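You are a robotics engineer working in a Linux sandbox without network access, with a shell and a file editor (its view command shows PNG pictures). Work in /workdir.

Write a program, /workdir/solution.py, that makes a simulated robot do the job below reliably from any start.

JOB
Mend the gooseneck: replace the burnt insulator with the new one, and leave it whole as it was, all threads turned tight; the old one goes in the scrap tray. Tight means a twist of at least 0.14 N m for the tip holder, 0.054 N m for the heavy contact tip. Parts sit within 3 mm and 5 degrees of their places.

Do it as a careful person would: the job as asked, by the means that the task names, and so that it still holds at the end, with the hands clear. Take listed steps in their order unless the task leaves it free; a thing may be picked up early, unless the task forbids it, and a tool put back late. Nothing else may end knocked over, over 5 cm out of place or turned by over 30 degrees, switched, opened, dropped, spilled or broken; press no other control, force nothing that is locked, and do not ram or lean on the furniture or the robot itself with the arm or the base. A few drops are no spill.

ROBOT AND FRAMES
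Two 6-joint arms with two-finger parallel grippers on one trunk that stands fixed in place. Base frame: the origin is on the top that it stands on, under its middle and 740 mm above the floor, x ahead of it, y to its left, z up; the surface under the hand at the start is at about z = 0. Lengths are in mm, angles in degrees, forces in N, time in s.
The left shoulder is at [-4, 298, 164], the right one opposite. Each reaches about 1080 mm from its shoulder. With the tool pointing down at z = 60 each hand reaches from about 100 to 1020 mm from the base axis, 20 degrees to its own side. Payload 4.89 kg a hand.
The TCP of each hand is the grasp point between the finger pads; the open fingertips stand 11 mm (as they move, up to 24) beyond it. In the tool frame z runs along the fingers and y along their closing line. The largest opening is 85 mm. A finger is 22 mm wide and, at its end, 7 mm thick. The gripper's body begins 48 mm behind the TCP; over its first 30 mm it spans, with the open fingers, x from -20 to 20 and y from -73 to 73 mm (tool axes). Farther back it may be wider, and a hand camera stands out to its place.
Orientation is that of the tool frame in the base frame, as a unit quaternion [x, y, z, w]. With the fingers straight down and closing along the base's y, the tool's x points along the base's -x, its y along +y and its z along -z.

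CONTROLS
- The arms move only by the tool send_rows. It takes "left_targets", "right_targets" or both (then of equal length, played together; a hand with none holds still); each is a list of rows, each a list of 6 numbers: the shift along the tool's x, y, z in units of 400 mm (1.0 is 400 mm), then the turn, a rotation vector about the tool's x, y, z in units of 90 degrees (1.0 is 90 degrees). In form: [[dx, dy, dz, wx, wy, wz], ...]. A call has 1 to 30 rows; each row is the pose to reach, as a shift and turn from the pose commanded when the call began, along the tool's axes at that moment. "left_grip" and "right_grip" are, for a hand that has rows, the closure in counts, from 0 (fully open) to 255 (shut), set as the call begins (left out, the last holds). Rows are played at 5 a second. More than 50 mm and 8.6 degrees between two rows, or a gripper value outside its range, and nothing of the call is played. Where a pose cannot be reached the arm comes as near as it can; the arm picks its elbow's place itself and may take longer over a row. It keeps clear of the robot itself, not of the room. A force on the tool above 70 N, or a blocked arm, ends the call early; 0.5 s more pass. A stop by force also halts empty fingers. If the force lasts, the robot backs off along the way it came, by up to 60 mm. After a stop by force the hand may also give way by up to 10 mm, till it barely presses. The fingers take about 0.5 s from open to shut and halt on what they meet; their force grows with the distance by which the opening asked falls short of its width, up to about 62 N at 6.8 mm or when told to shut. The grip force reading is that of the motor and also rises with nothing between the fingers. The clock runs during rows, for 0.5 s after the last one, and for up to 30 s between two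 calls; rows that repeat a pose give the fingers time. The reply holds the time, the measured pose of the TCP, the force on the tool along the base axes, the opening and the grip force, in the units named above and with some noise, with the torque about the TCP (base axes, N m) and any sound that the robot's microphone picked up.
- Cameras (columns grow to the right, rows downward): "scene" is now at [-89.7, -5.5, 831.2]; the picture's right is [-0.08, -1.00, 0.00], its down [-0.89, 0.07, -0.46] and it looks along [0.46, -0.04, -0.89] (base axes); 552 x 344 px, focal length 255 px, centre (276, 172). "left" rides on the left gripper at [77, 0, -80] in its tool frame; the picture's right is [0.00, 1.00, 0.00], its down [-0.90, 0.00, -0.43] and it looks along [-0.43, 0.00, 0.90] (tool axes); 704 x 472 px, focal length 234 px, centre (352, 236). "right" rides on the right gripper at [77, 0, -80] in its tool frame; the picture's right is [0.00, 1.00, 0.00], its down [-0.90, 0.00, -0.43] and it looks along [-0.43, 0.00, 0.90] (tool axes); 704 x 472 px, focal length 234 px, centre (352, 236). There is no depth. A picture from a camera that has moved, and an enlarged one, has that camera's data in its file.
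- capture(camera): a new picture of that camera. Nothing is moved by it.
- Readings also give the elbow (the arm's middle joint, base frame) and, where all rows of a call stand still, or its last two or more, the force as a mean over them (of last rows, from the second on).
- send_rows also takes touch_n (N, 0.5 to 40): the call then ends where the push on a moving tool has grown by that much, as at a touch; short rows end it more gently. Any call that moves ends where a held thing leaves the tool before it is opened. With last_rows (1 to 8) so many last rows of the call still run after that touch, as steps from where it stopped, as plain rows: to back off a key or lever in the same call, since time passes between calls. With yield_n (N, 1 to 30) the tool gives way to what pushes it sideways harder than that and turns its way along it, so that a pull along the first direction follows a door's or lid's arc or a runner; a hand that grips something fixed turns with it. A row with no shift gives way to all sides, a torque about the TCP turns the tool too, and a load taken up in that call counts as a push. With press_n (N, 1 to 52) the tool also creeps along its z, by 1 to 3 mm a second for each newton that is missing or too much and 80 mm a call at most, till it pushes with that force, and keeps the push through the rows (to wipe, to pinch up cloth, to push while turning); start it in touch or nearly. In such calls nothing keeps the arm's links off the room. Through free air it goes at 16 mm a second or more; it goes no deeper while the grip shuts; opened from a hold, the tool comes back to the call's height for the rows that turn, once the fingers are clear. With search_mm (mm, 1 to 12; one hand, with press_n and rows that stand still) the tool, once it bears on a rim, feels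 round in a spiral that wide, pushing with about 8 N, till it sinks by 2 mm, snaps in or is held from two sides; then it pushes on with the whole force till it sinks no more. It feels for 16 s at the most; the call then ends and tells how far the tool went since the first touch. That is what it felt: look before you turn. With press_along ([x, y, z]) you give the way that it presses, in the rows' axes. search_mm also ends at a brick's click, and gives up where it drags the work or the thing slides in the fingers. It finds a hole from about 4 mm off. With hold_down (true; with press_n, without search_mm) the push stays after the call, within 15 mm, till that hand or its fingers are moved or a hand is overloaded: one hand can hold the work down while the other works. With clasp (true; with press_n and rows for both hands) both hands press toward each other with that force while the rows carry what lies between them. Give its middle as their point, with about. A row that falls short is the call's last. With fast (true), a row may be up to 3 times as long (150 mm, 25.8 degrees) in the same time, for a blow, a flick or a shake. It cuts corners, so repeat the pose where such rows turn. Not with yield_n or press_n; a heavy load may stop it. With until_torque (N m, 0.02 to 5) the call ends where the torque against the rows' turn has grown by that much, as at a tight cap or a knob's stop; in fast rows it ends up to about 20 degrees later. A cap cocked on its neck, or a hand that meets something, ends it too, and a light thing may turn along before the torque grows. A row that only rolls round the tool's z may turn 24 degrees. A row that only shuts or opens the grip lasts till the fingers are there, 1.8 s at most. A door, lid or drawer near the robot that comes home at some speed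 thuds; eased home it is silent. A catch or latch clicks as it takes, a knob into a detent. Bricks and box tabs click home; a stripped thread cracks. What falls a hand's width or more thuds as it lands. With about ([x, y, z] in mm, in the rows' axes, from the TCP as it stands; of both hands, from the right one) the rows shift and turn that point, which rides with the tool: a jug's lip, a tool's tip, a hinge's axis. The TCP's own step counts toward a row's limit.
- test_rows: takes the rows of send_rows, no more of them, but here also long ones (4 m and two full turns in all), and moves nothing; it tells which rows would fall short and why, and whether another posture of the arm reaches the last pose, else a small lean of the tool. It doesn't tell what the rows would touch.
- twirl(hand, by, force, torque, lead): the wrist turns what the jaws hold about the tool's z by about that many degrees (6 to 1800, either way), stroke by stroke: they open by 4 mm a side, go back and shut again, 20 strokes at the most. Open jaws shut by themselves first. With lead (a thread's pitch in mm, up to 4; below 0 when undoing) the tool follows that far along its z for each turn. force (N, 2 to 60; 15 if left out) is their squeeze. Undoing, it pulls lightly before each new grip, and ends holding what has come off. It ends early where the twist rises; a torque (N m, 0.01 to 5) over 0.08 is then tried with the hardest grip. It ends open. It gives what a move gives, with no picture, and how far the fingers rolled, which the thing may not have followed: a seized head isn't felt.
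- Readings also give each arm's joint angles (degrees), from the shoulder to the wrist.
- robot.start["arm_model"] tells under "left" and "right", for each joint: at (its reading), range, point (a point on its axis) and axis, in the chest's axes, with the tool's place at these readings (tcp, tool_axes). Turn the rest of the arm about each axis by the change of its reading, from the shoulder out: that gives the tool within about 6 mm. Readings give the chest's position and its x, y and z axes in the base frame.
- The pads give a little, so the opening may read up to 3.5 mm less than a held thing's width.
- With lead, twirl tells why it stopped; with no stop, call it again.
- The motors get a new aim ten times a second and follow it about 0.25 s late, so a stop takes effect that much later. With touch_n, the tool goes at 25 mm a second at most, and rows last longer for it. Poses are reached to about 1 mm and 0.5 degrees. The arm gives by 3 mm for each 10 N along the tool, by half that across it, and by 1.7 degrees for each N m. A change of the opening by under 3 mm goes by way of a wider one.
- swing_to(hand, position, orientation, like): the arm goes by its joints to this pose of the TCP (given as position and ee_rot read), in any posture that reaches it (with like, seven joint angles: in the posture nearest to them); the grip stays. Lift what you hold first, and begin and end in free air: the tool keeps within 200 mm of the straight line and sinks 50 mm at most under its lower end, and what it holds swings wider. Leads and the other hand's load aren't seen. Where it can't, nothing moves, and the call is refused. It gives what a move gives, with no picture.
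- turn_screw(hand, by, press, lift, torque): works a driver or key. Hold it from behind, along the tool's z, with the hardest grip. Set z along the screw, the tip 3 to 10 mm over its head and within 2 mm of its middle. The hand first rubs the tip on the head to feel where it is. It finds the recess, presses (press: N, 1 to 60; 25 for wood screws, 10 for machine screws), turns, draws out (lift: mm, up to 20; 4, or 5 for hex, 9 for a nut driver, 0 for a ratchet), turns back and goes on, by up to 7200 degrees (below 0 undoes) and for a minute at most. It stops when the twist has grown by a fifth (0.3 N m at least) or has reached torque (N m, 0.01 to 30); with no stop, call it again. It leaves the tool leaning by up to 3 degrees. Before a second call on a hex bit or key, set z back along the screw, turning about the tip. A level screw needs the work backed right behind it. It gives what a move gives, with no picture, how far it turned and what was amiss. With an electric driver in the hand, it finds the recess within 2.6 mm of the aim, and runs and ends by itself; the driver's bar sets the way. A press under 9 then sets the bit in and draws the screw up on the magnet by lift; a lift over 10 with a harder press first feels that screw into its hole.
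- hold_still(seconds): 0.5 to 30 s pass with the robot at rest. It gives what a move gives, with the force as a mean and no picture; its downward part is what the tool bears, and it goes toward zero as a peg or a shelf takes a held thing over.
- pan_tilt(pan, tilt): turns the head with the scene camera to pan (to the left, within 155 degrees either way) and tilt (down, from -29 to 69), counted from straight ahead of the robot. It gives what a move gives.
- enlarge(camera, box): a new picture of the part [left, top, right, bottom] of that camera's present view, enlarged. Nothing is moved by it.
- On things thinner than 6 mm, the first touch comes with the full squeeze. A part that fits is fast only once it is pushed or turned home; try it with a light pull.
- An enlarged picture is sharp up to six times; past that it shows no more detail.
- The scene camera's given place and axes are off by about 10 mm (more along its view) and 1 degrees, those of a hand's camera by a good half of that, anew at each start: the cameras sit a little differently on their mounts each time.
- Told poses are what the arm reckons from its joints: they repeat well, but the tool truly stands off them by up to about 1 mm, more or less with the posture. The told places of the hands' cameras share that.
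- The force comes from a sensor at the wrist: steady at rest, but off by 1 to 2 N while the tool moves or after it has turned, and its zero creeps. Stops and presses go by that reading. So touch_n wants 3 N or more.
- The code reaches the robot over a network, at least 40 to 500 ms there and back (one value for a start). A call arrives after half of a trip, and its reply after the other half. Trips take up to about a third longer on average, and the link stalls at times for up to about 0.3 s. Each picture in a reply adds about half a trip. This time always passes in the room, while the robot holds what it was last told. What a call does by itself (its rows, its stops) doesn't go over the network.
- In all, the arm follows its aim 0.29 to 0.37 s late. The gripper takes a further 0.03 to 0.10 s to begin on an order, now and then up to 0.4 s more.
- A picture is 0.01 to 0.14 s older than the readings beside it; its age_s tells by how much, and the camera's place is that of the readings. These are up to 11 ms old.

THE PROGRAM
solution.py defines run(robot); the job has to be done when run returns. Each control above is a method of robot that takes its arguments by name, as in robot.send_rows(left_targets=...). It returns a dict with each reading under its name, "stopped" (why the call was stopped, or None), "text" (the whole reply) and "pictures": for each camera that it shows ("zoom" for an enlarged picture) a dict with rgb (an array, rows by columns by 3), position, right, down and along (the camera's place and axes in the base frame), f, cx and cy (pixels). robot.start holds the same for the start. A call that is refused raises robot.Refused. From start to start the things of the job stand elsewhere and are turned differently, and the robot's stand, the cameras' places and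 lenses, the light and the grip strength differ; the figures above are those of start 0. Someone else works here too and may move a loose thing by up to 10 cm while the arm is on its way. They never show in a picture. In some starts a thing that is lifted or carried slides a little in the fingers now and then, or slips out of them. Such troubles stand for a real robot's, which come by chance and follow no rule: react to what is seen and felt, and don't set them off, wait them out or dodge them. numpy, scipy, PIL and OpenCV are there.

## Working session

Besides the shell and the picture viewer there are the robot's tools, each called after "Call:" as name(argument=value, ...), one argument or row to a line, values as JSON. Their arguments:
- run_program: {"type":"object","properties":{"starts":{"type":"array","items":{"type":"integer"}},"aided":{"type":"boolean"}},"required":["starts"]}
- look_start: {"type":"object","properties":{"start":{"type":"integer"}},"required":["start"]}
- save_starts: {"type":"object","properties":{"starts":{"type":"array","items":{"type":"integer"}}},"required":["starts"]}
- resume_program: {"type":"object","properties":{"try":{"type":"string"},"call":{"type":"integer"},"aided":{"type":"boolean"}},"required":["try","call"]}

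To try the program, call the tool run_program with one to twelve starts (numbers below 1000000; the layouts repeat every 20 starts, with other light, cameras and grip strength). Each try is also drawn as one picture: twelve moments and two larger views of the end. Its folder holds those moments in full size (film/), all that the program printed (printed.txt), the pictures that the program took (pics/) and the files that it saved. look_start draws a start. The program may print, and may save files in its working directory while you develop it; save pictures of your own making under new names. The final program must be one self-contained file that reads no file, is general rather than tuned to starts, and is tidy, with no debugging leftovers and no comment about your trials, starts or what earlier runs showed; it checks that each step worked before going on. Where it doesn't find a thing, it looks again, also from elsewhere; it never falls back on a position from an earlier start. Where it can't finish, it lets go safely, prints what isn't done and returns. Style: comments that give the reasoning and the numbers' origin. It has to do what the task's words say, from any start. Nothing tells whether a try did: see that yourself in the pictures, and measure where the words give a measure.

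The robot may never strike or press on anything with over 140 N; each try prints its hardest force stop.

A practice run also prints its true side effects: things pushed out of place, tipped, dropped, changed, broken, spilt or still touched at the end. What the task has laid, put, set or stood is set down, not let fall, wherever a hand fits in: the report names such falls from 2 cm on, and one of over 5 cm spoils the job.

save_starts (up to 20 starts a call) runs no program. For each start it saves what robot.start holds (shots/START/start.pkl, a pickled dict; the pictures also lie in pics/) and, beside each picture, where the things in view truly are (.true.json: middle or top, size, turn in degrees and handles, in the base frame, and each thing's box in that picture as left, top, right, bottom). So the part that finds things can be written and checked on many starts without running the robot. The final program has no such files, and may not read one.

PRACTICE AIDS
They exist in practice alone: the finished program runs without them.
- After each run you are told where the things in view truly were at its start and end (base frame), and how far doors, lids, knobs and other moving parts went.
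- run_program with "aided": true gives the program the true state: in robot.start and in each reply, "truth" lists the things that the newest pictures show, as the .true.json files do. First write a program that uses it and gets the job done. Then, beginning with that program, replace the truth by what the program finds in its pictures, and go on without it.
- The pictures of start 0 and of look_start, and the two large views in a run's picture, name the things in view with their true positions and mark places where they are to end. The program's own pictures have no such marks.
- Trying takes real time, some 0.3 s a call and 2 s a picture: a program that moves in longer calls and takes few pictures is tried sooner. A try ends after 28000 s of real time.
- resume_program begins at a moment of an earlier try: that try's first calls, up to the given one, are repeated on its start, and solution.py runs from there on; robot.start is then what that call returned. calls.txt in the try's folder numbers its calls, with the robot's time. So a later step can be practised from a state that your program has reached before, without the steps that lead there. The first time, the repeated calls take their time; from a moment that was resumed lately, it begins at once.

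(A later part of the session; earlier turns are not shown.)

View /workdir/pics/a.png

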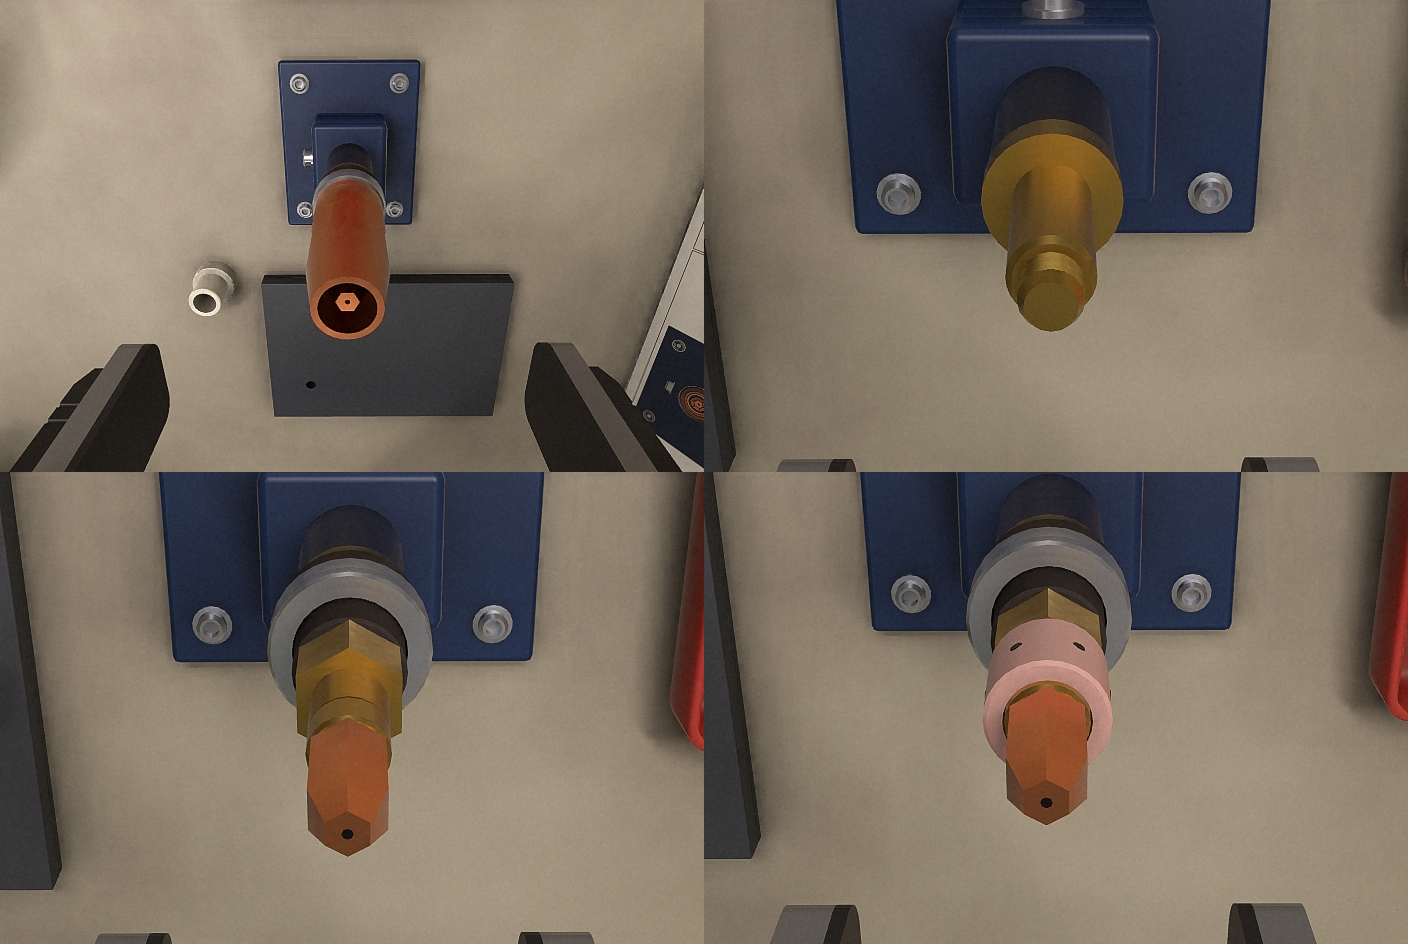

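```bash
cd /workdir; ls -la . dev dev/src runs; cat dev/src/a_shapes.py; cat dev/src/c_vision.py
```

```text
.:
total 40
drwxr-xr-x  7 agent agent  4096 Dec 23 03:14 .
drwxr-xr-x 22 root  root   4096 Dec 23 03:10 ..
drwxr-xr-x  3 agent agent  4096 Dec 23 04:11 dev
drwxr-xr-x  2 agent agent  4096 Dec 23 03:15 pics
drwxr-xr-x 20 agent agent  4096 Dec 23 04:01 runs
drwxr-xr-x 22 agent agent  4096 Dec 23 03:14 shots
-rw-r--r--  1 agent agent 11363 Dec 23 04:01 solution.py
drwxr-xr-x  3 agent agent  4096 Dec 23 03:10 start0

dev:
total 76
drwxr-xr-x 3 agent agent 4096 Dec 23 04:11 .
drwxr-xr-x 7 agent agent 4096 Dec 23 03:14 ..
-rw-r--r-- 1 agent agent 5231 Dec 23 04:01 base0.py
-rw-r--r-- 1 agent agent 1245 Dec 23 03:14 e1.py
-rw-r--r-- 1 agent agent 6132 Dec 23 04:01 e10.py
-rw-r--r-- 1 agent agent 1131 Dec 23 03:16 e2.py
-rw-r--r-- 1 agent agent 1420 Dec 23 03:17 e3.py
-rw-r--r-- 1 agent agent  862 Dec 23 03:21 e4.py
-rw-r--r-- 1 agent agent  394 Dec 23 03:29 e5.py
-rw-r--r-- 1 agent agent 1527 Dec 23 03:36 e6.py
-rw-r--r-- 1 agent agent 2329 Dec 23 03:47 e7.py
-rw-r--r-- 1 agent agent  951 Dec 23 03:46 e8.py
-rw-r--r-- 1 agent agent 1263 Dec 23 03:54 e9.py
-rw-r--r-- 1 agent agent  506 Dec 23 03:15 mont.py
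-rw-r--r-- 1 agent agent  415 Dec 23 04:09 show.py
drwxr-xr-x 2 agent agent 4096 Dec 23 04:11 src
-rw-r--r-- 1 agent agent  754 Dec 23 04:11 t1.py

dev/src:
total 28
drwxr-xr-x 2 agent agent  4096 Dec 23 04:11 .
drwxr-xr-x 3 agent agent  4096 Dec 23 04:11 ..
-rw-r--r-- 1 agent agent  7196 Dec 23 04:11 a_shapes.py
-rw-r--r-- 1 agent agent 10559 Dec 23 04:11 c_vision.py

runs:
total 80
drwxr-xr-x 20 agent agent 4096 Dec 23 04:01 .
drwxr-xr-x  7 agent agent 4096 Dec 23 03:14 ..
drwxr-xr-x  4 agent agent 4096 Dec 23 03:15 002_start0
drwxr-xr-x  4 agent agent 4096 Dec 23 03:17 003_start0
drwxr-xr-x  4 agent agent 4096 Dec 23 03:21 004_start0
drwxr-xr-x  4 agent agent 4096 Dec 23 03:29 005_start0
drwxr-xr-x  4 agent agent 4096 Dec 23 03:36 006_start0
drwxr-xr-x  4 agent agent 4096 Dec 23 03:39 007_start0
drwxr-xr-x  4 agent agent 4096 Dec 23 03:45 008_start0
drwxr-xr-x  4 agent agent 4096 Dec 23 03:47 009_start0
drwxr-xr-x  4 agent agent 4096 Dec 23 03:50 010_start0
drwxr-xr-x  4 agent agent 4096 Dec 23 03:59 011_start0
drwxr-xr-x  4 agent agent 4096 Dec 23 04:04 012_start1
drwxr-xr-x  4 agent agent 4096 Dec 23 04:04 012_start12
drwxr-xr-x  4 agent agent 4096 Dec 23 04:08 012_start14
drwxr-xr-x  4 agent agent 4096 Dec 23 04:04 012_start17
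drwxr-xr-x  4 agent agent 4096 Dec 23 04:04 012_start2
drwxr-xr-x  4 agent agent 4096 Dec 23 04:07 012_start3
drwxr-xr-x  4 agent agent 4096 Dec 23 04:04 012_start4
drwxr-xr-x  4 agent agent 4096 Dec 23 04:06 012_start5
import itertools

import cv2
import numpy as np
from scipy.spatial.transform import Rotation

UP = np.array([0.0, 0.0, 1.0])


class Stuck(Exception):
    """The job cannot go on."""


class Setback(Exception):
    """A step went wrong in a way that a fresh look and a new attempt can mend."""


# ---------------------------------------------------------------- poses

def unit(v):
    return v / (np.linalg.norm(v, axis=-1, keepdims=True) + 1e-12)


def turn(rotvec):
    """The matrix of a rotation vector in degrees."""
    return cv2.Rodrigues(np.radians(np.asarray(rotvec, float)))[0]


def rotvec_of(matrix):
    return Rotation.from_matrix(matrix).as_rotvec(degrees=True)


def angle_between(a, b):
    return np.degrees(np.arctan2(np.linalg.norm(np.cross(a, b)), a @ b))


def swing(a, b):
    """The shortest rotation that takes direction a to direction b."""
    return turn(unit(np.cross(a, b)) * angle_between(a, b))


class Pose:
    """A frame: its origin p and its axes, the columns of R."""

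    def __init__(self, p=(0, 0, 0), R=np.eye(3)):
        self.p, self.R = np.array(p, float), np.array(R, float)

    def __matmul__(self, other):
        return Pose(self.outward(other.p), self.R @ other.R)

    @property
    def axis(self):
        return self.R[:, 2]

    def inverse(self):
        return Pose(-self.p @ self.R, self.R.T)

    def outward(self, points):
        return np.asarray(points) @ self.R.T + self.p

    def inward(self, points):
        return (np.asarray(points) - self.p) @ self.R

    def shifted(self, by):
        return Pose(self.p + by, self.R)

    def at_height(self, z):
        return Pose([self.p[0], self.p[1], z], self.R)


# ---------------------------------------------------------------- shapes

class Turned:
    """A round or six-sided piece. The profile lists (radius, z) counter-clockwise round its section;
    a hexagon's radius is that of its corners, which lie on x, so that two flats face along y."""

    CELL, BORDER = 0.25, 6.0

    def __init__(self, colour, profile, sides=40):
        self.colour, self.sides = colour, sides
        profile = np.array(profile, float)
        around = np.arange(sides) * 2 * np.pi / sides
        self.loops = np.array([np.c_[r * np.cos(around), r * np.sin(around), np.full(sides, z)] for r, z in profile])
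        # Distances to the profile are tabled once, mirrored so that the axis does not count as a surface.
        self.low = np.array([-profile[:, 0].max(), profile[:, 1].min()]) - self.BORDER
        self.high = profile.max(0) + self.BORDER
        section = np.zeros(np.ceil((self.high - self.low) / self.CELL + 2).astype(int)[::-1], np.uint8)
        for side in (1, -1):
            cv2.fillPoly(section, [np.rint((profile * [side, 1] - self.low) / self.CELL).astype(np.int32)], 1)
        self.table = self.CELL * (cv2.distanceTransform(1 - section, cv2.DIST_L2, 5)
                                  - cv2.distanceTransform(section, cv2.DIST_L2, 5))

    def distance(self, points):
        x, y = np.abs(points[..., 0]), np.abs(points[..., 1])
        radius = np.maximum(x + y / 3 ** 0.5, 2 * y / 3 ** 0.5) if self.sides == 6 else np.hypot(x, y)
        r, z = np.minimum(radius, self.high[0]), np.clip(points[..., 2], self.low[1], self.high[1])
        tabled = self.table[((z - self.low[1]) / self.CELL + 0.5).astype(int),
                            ((r - self.low[0]) / self.CELL + 0.5).astype(int)]
        return tabled + np.hypot(radius - r, points[..., 2] - z)


class Box:
    """A block between two opposite corners."""

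    def __init__(self, colour, a, b):
        self.colour, self.low, self.high = colour, np.minimum(a, b).astype(float), np.maximum(a, b).astype(float)
        middle, half = (self.low + self.high)[:2] / 2, (self.high - self.low)[:2] / 2
        corners = half * [[1, 1], [-1, 1], [-1, -1], [1, -1]]
        self.loops = np.array([np.c_[middle + scale * corners, np.full(4, z)] for scale, z in
                               ((0, self.low[2]), (1, self.low[2]), (1, self.high[2]), (0, self.high[2]))])

    def distance(self, points):
        beyond = np.maximum(self.low - points, points - self.high)
        return np.linalg.norm(np.maximum(beyond, 0), axis=-1) + np.minimum(beyond.max(-1), 0)

    def skin(self, step):
        """Points on the surface, at most step apart."""
        lines = [np.linspace(a, b, int(np.ceil((b - a) / step)) + 1) for a, b in zip(self.low, self.high)]
        points = np.stack(np.meshgrid(*lines), -1).reshape(-1, 3)
        return points[self.distance(points) > -1e-6]


class Shape:
    """Pieces that move as one, with sample points on all edges of their facets."""

    SIGHT_STEPS = np.cumsum(np.linspace(1.0, 7.0, 16))

    def __init__(self, *pieces, step=1.6):
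        self.pieces = pieces
        samples = []
        for number, piece in enumerate(pieces):
            here = piece.loops
            beside, above = np.roll(here, -1, 1), np.roll(here, -1, 0)
            facet = unit(np.cross(np.roll(above, -1, 1) - here, above - beside))
            for ends, neighbour in ((beside, np.roll(facet, 1, 0)), (above, np.roll(facet, 1, 1))):
                for a, b, m, n in zip(*(v.reshape(-1, 3) for v in (here, ends, facet, neighbour))):
                    length = np.linalg.norm(b - a)
                    if length > 0.01 and m @ m > 0.5 and n @ n > 0.5:
                        count = max(1, round(length / step))
                        samples += [np.r_[a + (b - a) * (k + 0.5) / count, unit(b - a), m, n, length / count, number]
                                    for k in range(count)]
        samples = np.array(samples)
        self.points, self.tangents, self.normals, self.neighbours = np.hsplit(samples[:, :12], 4)
        self.lengths, self.owners = samples[:, 12], samples[:, 13].astype(int)
        # Facets that meet at over 30 degrees are lit differently enough to show a line.
        self.crease = (self.normals * self.neighbours).sum(1) < np.cos(np.radians(30))
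        self.middle = (self.points.min(0) + self.points.max(0)) / 2
        self.radius = np.linalg.norm(self.points - self.middle, axis=1).max()
        self.height = self.points[:, 2].max()

    def distance(self, points):
        return np.min([piece.distance(points) for piece in self.pieces], axis=0)

    def seen_from(self, eye):
        """The samples that show as lines from there, and a thinned set of those that show plain surface."""
        sight = eye - self.points
        one, other = (sight * self.normals).sum(1) > 0, (sight * self.neighbours).sum(1) > 0
        lines = np.flatnonzero((one != other) | (self.crease & one))
        plain = np.flatnonzero(one & other)
        plain = plain[::max(1, len(plain) // 70)]
        both = np.r_[lines, plain]
        rays = self.points[both, None] + unit(sight[both])[:, None] * self.SIGHT_STEPS[:, None]
        free = self.distance(rays).min(1) > -0.4
        return lines[free[:len(lines)]], plain[free[len(lines):]]


def tube(colour, bore, outer, length, chamfer):
    return Turned(colour, [(bore, 0), (outer - chamfer, 0), (outer, chamfer), (outer, length - chamfer),
                           (outer - chamfer, length), (bore, length)])


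# ---------------------------------------------------------------- seeing

class View:
    """A picture with its camera. The camera's frame has x to the right, y down and z along the view."""

    BINS = 8

    def __init__(self, picture, error=Pose(), bench=None):
        self.rgb, self.f = picture["rgb"], picture["f"]
        self.centre = np.array([picture["cx"], picture["cy"]]) - 0.5
        self.size = np.array(self.rgb.shape[1::-1])
        self.told = Pose(picture["position"], np.array([picture[k] for k in ("right", "down", "along")]).T)
        self.camera = self.told @ error
        # Logarithms make contrasts independent of the exposure; the offset keeps the grain of dark areas small.
        smooth = cv2.GaussianBlur(self.rgb.astype(np.float32), (0, 0), 0.9)
        level = np.log(smooth + 40)
        gx, gy = (cv2.Sobel(level, cv2.CV_32F, *order, scale=1 / 8) for order in ((1, 0), (0, 1)))
        self.tensor = np.dstack([(gx * gx).sum(2), (gx * gy).sum(2), (gy * gy).sum(2)])
        self.grain = 3.5 * np.sqrt(np.median(self.tensor[::4, ::4, 0] + self.tensor[::4, ::4, 2])) + 0.004
        red, green, blue = np.log(smooth + 6).transpose(2, 0, 1)
        self.tint = np.dstack([red - green, blue - green, green])
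        self.bench = bench
        self.cover = np.full(self.rgb.shape[:2], np.inf, np.float32)
        self.maps = {}

    def project(self, points, camera=None):
        local = (camera or self.camera).inward(points)
        return self.centre + self.f * local[..., :2] / np.maximum(local[..., 2:], 1)

    def on_level(self, pixels, z):
        """Where the sight lines of these pixels meet the height z."""
        rays = np.c_[(np.reshape(pixels, (-1, 2)) - self.centre) / self.f, np.ones(np.size(pixels) // 2)]
        rays = rays @ self.camera.R.T
        return self.camera.p + rays * (z - self.camera.p[2]) / np.minimum(rays[:, 2:], -1e-3)

    def scale(self, point):
        """Pixels for each mm at that point."""
        return self.f / max(self.camera.inward(point)[2], 1)

    def within(self, pixels, border=2):
        return ((pixels >= border) & (pixels <= self.size - 1 - border)).all(-1)

    def index(self, pixels):
        whole = np.clip(np.rint(pixels), 0, self.size - 1).astype(int)
        return whole[..., 1], whole[..., 0]

    def hide(self, piece, pose):
        """Note that this piece covers what lies behind its middle."""
        points = pose.outward(piece.loops.reshape(-1, 3))
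        depths = self.camera.inward(points)[:, 2]
        if depths.min() > 3:
            mask = np.zeros(self.cover.shape, np.uint8)
            cv2.fillConvexPoly(mask, cv2.convexHull(np.rint(self.project(points)).astype(np.int32)), 1)
            self.cover[(mask > 0) & (self.cover > depths.mean())] = depths.mean()

    def shows(self, points):
        pixels = self.project(points)
        return self.within(pixels) & (self.camera.inward(points)[..., 2] < self.cover[self.index(pixels)])

    def edge(self, tensor, nx, ny):
        """0 to 1: how clearly a line runs across the direction (nx, ny). Grain and corners count for nothing."""
        across = tensor[..., 0] * nx * nx + 2 * tensor[..., 1] * nx * ny + tensor[..., 2] * ny * ny
        total = tensor[..., 0] + tensor[..., 2]
        return (across / (total + 1e-12)) ** 3 * across / (across + self.grain ** 2)

    def edge_maps(self, slack):
        """One map of lines for each direction, widened by slack pixels."""
        if slack not in self.maps:
            disc = cv2.getStructuringElement(cv2.MORPH_ELLIPSE, (2 * slack + 1,) * 2)
            maps = [self.edge(self.tensor, float(np.cos(a)), float(np.sin(a))).astype(np.float32)
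                    for a in np.arange(self.BINS) * np.pi / self.BINS]
            self.maps[slack] = np.array([cv2.GaussianBlur(cv2.dilate(m, disc), (0, 0), 0.5 * slack) for m in maps])
        return self.maps[slack]

    def colour_map(self, colour):
        """0 to 1 for each pixel: how well it fits that colour, judged against the bench's."""
        if colour not in self.maps:
            low, high = np.array(COLOURS[colour], np.float32).T
            tint = self.tint - self.bench
            beyond = np.maximum(np.maximum(low - tint, tint - high), 0) / np.float32([0.04, 0.04, 0.12])
            self.maps[colour] = np.exp(-0.5 * (beyond ** 2).sum(2))
        return self.maps[colour]


class Outline:
    """How a shape at a pose would show in a view."""

    def __init__(self, view, shape, pose):
        self.view, self.shape = view, shape
        lines, plain = shape.seen_from(pose.inward(view.camera.p))
        self.local, self.lengths = shape.points[lines], shape.lengths[lines]
        self.points = pose.outward(self.local)
        self.pixels = view.project(self.points)
        run = unit(view.project(pose.outward(self.local + 0.1 * shape.tangents[lines])) - self.pixels)
        self.normals = run[:, ::-1] * [1, -1]
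        self.surface, self.owners = pose.outward(shape.points[plain]), shape.owners[plain]
        self.scale = view.scale(pose.outward(shape.middle))

    def profiles(self, offsets):
        """The picture's contrast and line clarity along each sample's normal."""
        spots = (self.pixels[:, None] + self.normals[:, None] * offsets[:, None]).astype(np.float32)
        tensor = cv2.remap(self.view.tensor, spots[..., 0], spots[..., 1], cv2.INTER_LINEAR)
        clarity = self.view.edge(tensor, self.normals[:, :1], self.normals[:, 1:])
        return np.sqrt(tensor[..., 0] + tensor[..., 2]), clarity

    def pull(self, blur):
        """For each sample: how many pixels away the lines within about blur mm lie, and the weight of that."""
        sigma = max(blur * self.scale, 0.9)
        offsets = np.arange(-np.ceil(2.5 * sigma + 2), np.ceil(2.5 * sigma + 2) + 0.1, 1.0)
        contrast, clarity = self.profiles(offsets)
        before, here, after = contrast[:, :-2], contrast[:, 1:-1], contrast[:, 2:]
        crest = (here > before) & (here >= after)
        where = offsets[1:-1] + crest * 0.5 * (after - before) / np.maximum(2 * here - before - after, 1e-9)
        votes = crest * clarity[:, 1:-1] * np.exp(-0.5 * (where / sigma) ** 2)
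        total = votes.sum(1) + 1e-9
        weights = np.minimum(total, 1) * self.lengths * self.view.shows(self.points)
        return (votes * where).sum(1) / total, weights / sigma

    def match(self):
        """0 to 1: the share of the lines that are there, lessened if the colour is wrong or much is hidden."""
        if len(self.points) == 0:
            return 0.0
        slack = max(0.2 * self.scale, 0.6)
        clarity = self.profiles(np.linspace(-slack, slack, 5))[1].max(1)
        shown = self.lengths * self.view.shows(self.points)
        lines = clarity @ shown / max(shown.sum(), 0.6 * self.lengths.sum())
        seen = self.view.shows(self.surface)
        colour = self.colour_fit(self.view.project(self.surface))[seen]
        return float(lines * min(1.0, 0.3 + colour.sum() / max(len(colour), 1)))

    def colour_fit(self, pixels):
        fit = np.zeros(pixels.shape[:-1])
        for number, piece in enumerate(self.shape.pieces):
            own = self.owners == number
            fit[..., own] = self.view.colour_map(piece.colour)[self.view.index(pixels[..., own, :])]
        return fit

    def slide(self, reach, slack_mm=0.9):
        """Slide the outline over the picture by up to reach mm. Gives the best score and its shift in pixels."""
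        view = self.view
        slack = max(1, round(slack_mm * self.scale))
        count = int(reach * self.scale / (1.5 * slack)) + 1
        line = np.arange(-count, count + 1) * 1.5 * slack
        shifts = np.stack(np.meshgrid(line, line), -1).reshape(-1, 1, 2)
        along = np.cumsum(self.lengths)
        some = np.searchsorted(along, (np.arange(90) + 0.5) / 90 * along[-1])
        bins = np.rint(np.arctan2(*self.normals[some].T[::-1]) / np.pi * view.BINS).astype(int) % view.BINS
        pixels = self.pixels[some] + shifts
        rows, columns = view.index(pixels)
        shown = view.within(pixels) & (view.camera.inward(self.points[some])[:, 2] < view.cover[rows, columns])
        scores = (view.edge_maps(slack)[bins, rows, columns] * shown).sum(1) / np.maximum(shown.sum(1), 0.7 * 90)
        best = np.argsort(scores)[-40:]
        colour = self.colour_fit(view.project(self.surface) + shifts[best]).sum(1) / max(len(self.surface), 1)
        scores = scores[best] * np.minimum(1.0, 0.3 + colour)
        return scores.max(), shifts[best[scores.argmax()], 0]


def solve(arrange, spread, blurs):
    """Adjust some numbers, from zero, until the outlines lie on the pictures' lines.

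    arrange(numbers) lists (view, camera, shape, pose); spread is how far each number may plausibly
    stray; blurs are the catching distances in mm, from coarse to fine."""
    spread = np.array(spread, float)
    numbers = np.zeros(len(spread))
    for blur in blurs:
        normal, gradient = np.diag(spread ** -2), -numbers * spread ** -2
        nudged = [arrange(numbers + 0.01 * step) for step in np.eye(len(numbers))]
        for k, (view, camera, shape, pose) in enumerate(arrange(numbers)):
            view.camera = camera
            outline = Outline(view, shape, pose)
            offsets, weights = outline.pull(blur)
            slopes = np.array([((view.project(other[k][3].outward(outline.local), other[k][1]) - outline.pixels)
                                * outline.normals).sum(1) / 0.01 for other in nudged])
            # Neighbouring samples share their errors: about 10 mm of line make one independent measurement.
            normal += (slopes * weights / 10) @ slopes.T
            gradient += (slopes * weights / 10) @ offsets
        numbers = numbers + np.linalg.solve(normal, gradient)
    return numbers


BLURS = (1.2, 1.0, 0.8, 0.6, 0.5, 0.4, 0.3, 0.3, 0.2, 0.2, 0.15, 0.15)


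def fit(views, shape, pose, spread, axes=np.eye(3), blurs=BLURS):
    """Refine a pose. spread holds three shifts (mm) and three turns (degrees) in the given axes, 0 where fixed.
    Gives the match and the pose."""
    free = np.flatnonzero(spread)
    pivot = Pose(pose.outward(shape.middle), axes)
    relative = pivot.inverse() @ pose

    def posed(numbers):
        change = np.zeros(6)
        change[free] = numbers
        return pivot @ Pose(change[:3], turn(change[3:])) @ relative

    best = posed(solve(lambda n: [(v, v.camera, shape, posed(n)) for v in views], np.array(spread)[free], blurs))
    return float(np.mean([Outline(v, shape, best).match() for v in views])), best
```

```bash
cd /workdir; cat dev/base0.py; cat dev/e10.py; cat dev/t1.py; cat dev/show.py dev/mont.py
```

```text
import numpy as np, cv2, pickle
from scipy.spatial.transform import Rotation as Rot, Slerp
np.set_printoptions(suppress=True)
DOWN = Rot.from_quat([0,1,0,0])
def yawed(deg): return Rot.from_euler('z',deg,degrees=True)*DOWN
class Arm:
    def __init__(s, robot, side):
        s.r=robot; s.side=side; s.last=robot.start
        s.p=s.pos(); s.R=s.rot()
    def pos(s): return np.array(s.last[s.side+'_position'],float)
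    def rot(s): return Rot.from_quat(s.last[s.side+'_ee_rot'])
    def force(s): return np.array(s.last[s.side+'_contact_force'])
    def mom(s): return np.array(s.last[s.side+'_moment'])
    def width(s): return s.last[s.side+'_gripper_width']
    def sync(s): s.p=s.pos(); s.R=s.rot()
    def say(s,tag):
        e=(s.rot()*DOWN.inv()).as_euler('zyx',degrees=True)
        print(tag,'t',s.last['time'],'p',s.pos(),'ypr',e.round(2),'F',s.force(),'M',s.mom(),'w',s.width(),'gf',s.last[s.side+'_gripper_force'],(s.last['stopped'] or '')[:70], *[(k,v) for k,v in s.last.items() if 'sound' in k or 'hear' in k])
    def rows(s, poses, grip=None, **kw):
        rows=[list(s.R.inv().apply(p-s.p)/400)+list((s.R.inv()*R).as_rotvec(degrees=True)/90) for p,R in poses]
        rows=[[float(v) for v in r] for r in rows]
        a={s.side+'_targets':rows}
        if grip is not None: a[s.side+'_grip']=int(grip)
        s.last=s.r.send_rows(**a,**kw)
        st=s.last['stopped']
        if 'heard' in s.last or (st and 'as much as' not in st): print('  !',s.last['time'],s.last.get('heard'),st,s.pos())
        if any('out of reach' in k for k in s.last) or (st and ('blocked' in st or 'its limit' in st)): raise RuntimeError(s.last['text'])
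        if st:
            d=poses[-1][0]-s.p
            if 'until_torque' in kw:
                s.p=np.array([s.p[0],s.p[1],s.pos()[2]]); s.R=yawed(yaw_of(s.rot()))
            else: s.p=s.p+d*((s.pos()-s.p)@d)/(d@d+1e-9)
        elif 'press_n' in kw or 'yield_n' in kw: s.sync()
        else: s.p,s.R=np.array(poses[-1][0],float),poses[-1][1]
        return s.last
    def move(s,p=None,R=None,step=30,astep=7,grip=None,hold=0,**kw):
        p=s.p if p is None else np.array(p,float); R=s.R if R is None else R
        n=int(max(1,np.ceil(np.linalg.norm(p-s.p)/step),np.ceil(np.degrees((s.R.inv()*R).magnitude())/astep)))
        rv=(s.R.inv()*R).as_rotvec()
        poses=[(s.p+(p-s.p)*k/n, s.R*Rot.from_rotvec(rv*k/n)) for k in range(1,n+1)]+[(p,R)]*hold
        for i in range(0,len(poses),20):
            s.rows(poses[i:i+20],grip,**kw)
            if s.last['stopped']: break
        return s.last
    def grip(s,c): return s.rows([(s.p,s.R)],c)
def cam_pose(campos, target, up=(0,0,1)):
    """tool pose so that hand camera at campos looks at target; picture down ~ up"""
    a=np.array(target,float)-campos; a/=np.linalg.norm(a)
    d=np.array(up,float); d-=a*(d@a); d/=np.linalg.norm(d)
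    r=np.cross(d,a)
    C=np.array([r,d,a]).T
    T=np.array([[0,1,0],[-0.9028,0,-0.43],[-0.43,0,0.9028]]).T
    R=Rot.from_matrix(C@T.T)
    return np.array(campos,float)-R.apply([77,0,-80]),R
def project(pic,P):
    d=np.array(P,float)-pic['position']
    z=d@np.array(pic['along'])
    return np.stack([pic['cx']+pic['f']*(d@np.array(pic['right']))/z, pic['cy']+pic['f']*(d@np.array(pic['down']))/z],-1)
def zoom(robot,cam,P,half=58,pic=None):
    if pic is None: pic=robot.capture(camera=cam)['pictures'][cam]
    c=project(pic,P); hy=half*472/704
    r=robot.enlarge(camera=cam,box=[int(c[0]-half),int(c[1]-hy),int(c[0]+half),int(c[1]+hy)])
    return r
def truth(r,words=('insul','nozzle','tip','diffus')):
    for t in r.get('truth',[]):
        if any(w in t['name'] for w in words): print('   T',t['name'],t.get('centre'),t['size'],'yaw',t['yaw'],'tilt',t.get('tilt'),t.get('foot_top_z'),{k:v for k,v in t.items() if k not in('name','centre','size','yaw','tilt','foot_top_z','box')})
def extra(r):
    print('   >>',' | '.join(l for l in r['text'].split('\n') if not l.startswith(('left','right_','chest','head','time'))))
def look(robot,cam='left',words=('insul','nozzle','tip','diffus')):
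    r=robot.capture(camera=cam); truth(r,words); return r
def mz(A,n=4,sec=0.5):
    v=[]
    for i in range(n):
        A.last=A.r.hold_still(seconds=sec); v.append(float(A.mom()[2]))
    return v
def snd(r):
    return [l for l in r['text'].split('\n') if not l.startswith(('left','right','chest','head','time'))]
def yaws(robot,cam='left'):
    return [(t['name'][:5],t['yaw'],t['centre'][2],t['tilt']) for t in robot.capture(camera=cam)['truth'] if 'tip' in t['name']]
def yaw_of(R): return (R*DOWN.inv()).as_euler('zyx',degrees=True)[0]
def roll(A,deg,dz=0,step=23,**kw):
    n=int(np.ceil(abs(deg)/step))
    return A.rows([(A.p+[0,0,dz*k/n],Rot.from_euler('z',deg*k/n,degrees=True)*A.R) for k in range(1,n+1)],**kw)
def fine(A,p,R=None,tol=0.45,n=3,**kw):
    p=np.array(p,float); A.move(p,R,**kw)
    for i in range(n):
        e=p-A.pos()
        if np.linalg.norm(e[:2])<tol: break
        A.move(A.p+e*0.8)
    print('   fine',i,(A.pos()-p).round(2))
def play(A,tag):
    p=A.p.copy(); o=[]
    for d in ([1.8,0,0],[-1.8,0,0],[0,0,0],[0,1.8,0],[0,-1.8,0],[0,0,0]):
        A.move(p+d); o.append((A.pos()[:2].tolist(),A.force()[:2].tolist()))
    print('play',tag,o)
LOG=[]
class Abort(Exception): pass
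NAMES=dict(nozzle='long nozzle',diffuser='gas diffuser',holder='tip holder',ring='nozzle seat ring',burnt='burnt insulator',new='new insulator')
# seat z, length, width, TCP over foot
P=dict(nozzle=(106,72,28,44),diffuser=(131,19,20,26.5),holder=(117,34,17.6,26.5),ring=(96,10,31,25.5),burnt=(85,32,20.7,38),new=(85,32,20.7,38))
def cnt(w): return int(np.clip(255-w*3.0,0,255))
def run(robot):
    try: job(robot)
    except Abort as e: print('ABORT',e)
    finally: pickle.dump(LOG,open('log.pkl','wb'))
def job(robot):
    L=Arm(robot,'left'); A=Arm(robot,'right'); T={}
    def upd(r):
        for t in r['truth']: T[t['name']]=t
    upd(robot.start)
    s0=robot.start['pictures']['right']
    def shot(tag,P3=None,half=None):
        if P3 is None: r=robot.capture(camera='right'); pic=r['pictures']['right']
        else:
            R=A.rot(); v=dict(position=A.pos()+R.apply([77,0,-80]),right=R.apply([0,1,0]),down=R.apply([-.9028,0,-.43]),along=R.apply([-.43,0,.9028]),f=s0['f'],cx=352,cy=236)
            c=project(v,P3); hy=half*472/704; c=np.clip(c,[half,hy],[704-half,472-hy])
            r=robot.enlarge(camera='right',box=[int(c[0]-half),int(c[1]-hy),int(c[0]+half),int(c[1]+hy)]); pic=r['pictures']['zoom']
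        upd(r); LOG.append(dict(tag=tag,pic=pic,truth=r['truth'],p=A.pos(),q=A.rot().as_quat(),w=A.width(),keys=list(r)))
    def foot(k): return np.array(T[NAMES[k]]['centre'])-[0,0,P[k][1]/2]
    N=np.array(T['long nozzle']['centre'])*[1,1,0]; Z=np.array([0,0,1.])
    def survey(tag):
        A.move([A.p[0],A.p[1],max(A.p[2],300)],grip=0,step=45)
        A.move(N+[0,-40,340],DOWN,step=45); shot(tag)
        for dx,dy in ((0,-150),(0,80)): shot(tag,N+[dx,dy,0],130)
    L.move([350,400,400],step=45); survey('survey')
    A.move(N+215*Z)
    roll(A,-90)
    for k in range(3):
        shot('cal',N+130*Z,170); shot('cal',N+165*Z,59)
        if k<2: roll(A,100)
    roll(A,-110)
    def inhand(k,tag):
        shot(f'hand {k} {tag}',A.pos()-Z*(P[k][3]-P[k][1]/2-(10 if k=='holder' else 0)),{'nozzle':125,'holder':95}.get(k,62))
        t=T[NAMES[k]]; d=A.rot().inv().apply(np.array(t['centre'])-A.pos())-[0,0,P[k][3]-P[k][1]/2]
        print(k,tag,'t',A.last['time'],'off',d.round(1),'tilt',t['tilt'],'w',A.width(),A.last['right_gripper_force'],'<<<<' if np.abs(d).max()>1.6 or t['tilt']>1 else '')
        if A.width()<P[k][2]-5:
            survey('lost'); c=np.array(T[NAMES[k]]['centre']); print(T[NAMES[k]])
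            if c[2]>-5:
                A.move([c[0],c[1],220]); shot('lostclose',c,70); roll(A,70);shot('lostclose',c,70)
            raise Abort('lost '+k)
    def up(z=235): A.move([A.p[0],A.p[1],z])
    def take(k,grip=True):
        A.move([N[0],N[1],A.p[2]],DOWN,grip=cnt(P[k][2]+18)); shot('neck before '+k,N+Z*(P[k][0]+15),70)
        fine(A,N+Z*(P[k][0]+P[k][3])); A.grip(255)
    def put(k,xy,z0):
        A.move(A.p+Z*(20 if k=='nozzle' else 10),step=3); A.move(A.p+Z*50,step=10); up(); inhand(k,'lifted'); A.move([xy[0],xy[1],235],DOWN); shot('over '+k,[xy[0],xy[1],z0],170)
        A.move([xy[0],xy[1],z0+P[k][3]+15]); inhand(k,'low'); A.move(A.p-Z*25,step=2,touch_n=3); A.grip(cnt(P[k][2]+18)); up()
    def get(k,yaw=0):
        for i in range(3):
            shot('find '+k); f=foot(k); A.move([f[0],f[1],235],grip=cnt(P[k][2]+18)); shot('find '+k,f,120); f=foot(k)
            if k=='new':
                if T[NAMES[k]]['tilt']>20:
                    shot('lostclose',f,70); roll(A,70);shot('lostclose',f,70); raise Abort('lying')
                d=N-f; yaw=np.degrees(np.arctan2(d[1],d[0])) if np.linalg.norm(d[:2])<110 else 0
                if yaw<-130: yaw+=360
                if abs(yaw-yaw_of(A.R))>1: roll(A,yaw-yaw_of(A.R))
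            A.move(f+Z*(max(P[k][1]+(24 if k=='holder' else 0),P[k][3]-20)+35)); shot('hover '+k,f+Z*P[k][1]*.6,80)
            if np.linalg.norm(foot(k)-f)>3: print('MOVED at hover',k,f,foot(k)); up(); continue
            fine(A,f+Z*P[k][3],step=5,touch_n=5); shot('around '+k,f+Z*P[k][1]*.6,100)
            if np.linalg.norm(foot(k)-f)>3: print('MOVED late',k,f,foot(k)); up(); continue
            break
        A.grip(255); inhand(k,'gripped'); up()
        if abs(yaw)>1: roll(A,-yaw)
    def fit(k,top):
        A.move([N[0],N[1],235]); fine(A,N+Z*(top+P[k][3]+8)); inhand(k,'above')
        d=np.array(T[NAMES[k]]['centre'])-A.pos(); d[2]=0
        if np.abs(d).max()>1.3: A.move(A.p-d)
        A.move([A.p[0],A.p[1],P[k][0]+P[k][3]-4],step=3,touch_n=4); print(k,'short by',A.pos()[2]-P[k][0]-P[k][3]); inhand(k,'on')
        if foot(k)[2]>P[k][0]+{'nozzle':14,'holder':6}.get(k,2): raise Abort('stuck')
    def leave(k): A.grip(cnt(P[k][2]+12)); up(); shot('neck after '+k,N+Z*(P[k][0]+15),70)
    B=np.array(T['parts board']['centre'])[:2]; slots=[B+d for d in ([60,-35],[20,35],[-20,-35],[-60,35],[-20,115],[-60,-35])]
    slots=[s for s in slots if np.linalg.norm(s-foot('new')[:2])>45 and abs(s[1]-B[1])<50]
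    take('nozzle'); put('nozzle',slots[0],13)
    take('diffuser'); put('diffuser',slots[1],13)
    take('holder'); roll(A,120,0.45)
    for k in range(6):
        A.grip(175); roll(A,-240); A.grip(255); roll(A,240,0.9); A.move(A.p+2*Z)
        if A.p[2]-A.pos()[2]<0.8: break
        A.move(A.p-2*Z)
    print('strokes',k+1); A.move(A.p+8*Z,step=3); roll(A,-120); put('holder',slots[2],13)
    take('ring'); put('ring',slots[3],13)
    take('burnt'); put('burnt',T['scrap tray']['centre'],4)
    A.move(N+200*Z); shot('bare',N+100*Z,70); up()
    get('new'); fit('new',124); leave('new')
    get('ring'); fit('ring',124); leave('ring')
    get('holder'); roll(A,120); fit('holder',124)
    for k in range(7):
        roll(A,-240,-1.0,step=15,until_torque=0.12)
        if A.last['stopped']: break
        A.grip(175); roll(A,240); A.grip(255)
    print('in strokes',k,yaw_of(A.R))
    for k in range(8):
        roll(A,-2)
        if A.mom()[2]>0.25: break
    leave('holder'); A.move(None,DOWN)
    get('diffuser'); fit('diffuser',175); leave('diffuser')
    get('nozzle'); fit('nozzle',175); A.move(A.p-Z*20,step=2,touch_n=22); A.say('pushed'); leave('nozzle')
    survey('end')
import sys; sys.path.insert(0,'dev')
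from show import *
exec(open('dev/src/a_shapes.py').read()); exec(open('dev/src/c_vision.py').read())
np.set_printoptions(suppress=True,precision=2,linewidth=150)
L=pickle.load(open('runs/012_start14/log.pkl','rb'))
v=View(L[2]['pic'])
for px,z in (([555,111],8),([660,111],8),([657,193],8),([557,193],8),([567,124],12),([648,124],12),([645,183],12),([567,183],12)):
    print(v.on_level((np.array(px)-[458,0])/0.65,z)-[300,-50,0])
v=View(L[29]['pic'])
for px,z in (([158,325],40),([296,325],40),([291,437],40),([165,437],40),([100,458],8),([357,458],8),([126,433],12),([329,433],12)):
    print(v.on_level((np.array(px)-[0,307])/0.65,z)-[300,-50,0])
tile([L[i]['pic']['rgb'] for i in (3,29,17,13)],2,'pics/a.png',1)
import sys,pickle,numpy as np,cv2
def tile(ims,cols,out,sc=1.0):
    ims=[cv2.resize(i,None,fx=sc,fy=sc,interpolation=cv2.INTER_AREA) for i in ims]
    h=max(i.shape[0] for i in ims);w=max(i.shape[1] for i in ims)
    M=np.zeros((h*((len(ims)+cols-1)//cols),w*cols,3),np.uint8)
    for k,i in enumerate(ims): M[(k//cols)*h:(k//cols)*h+i.shape[0],(k%cols)*w:(k%cols)*w+i.shape[1]]=i
    cv2.imwrite(out,M[...,::-1])
import sys
from PIL import Image
# usage: mont.py out cols rot scale files...
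out,cols,rot,sc=sys.argv[1],int(sys.argv[2]),int(sys.argv[3]),float(sys.argv[4])
ims=[Image.open(f).convert('RGB').rotate(rot,expand=True) for f in sys.argv[5:]]
ims=[i.resize((int(i.width*sc),int(i.height*sc)),Image.LANCZOS) for i in ims]
w=max(i.width for i in ims);h=max(i.height for i in ims)
M=Image.new('RGB',(w*cols,h*((len(ims)+cols-1)//cols)))
for k,i in enumerate(ims): M.paste(i,((k%cols)*w,(k//cols)*h))
M.save(out)
```

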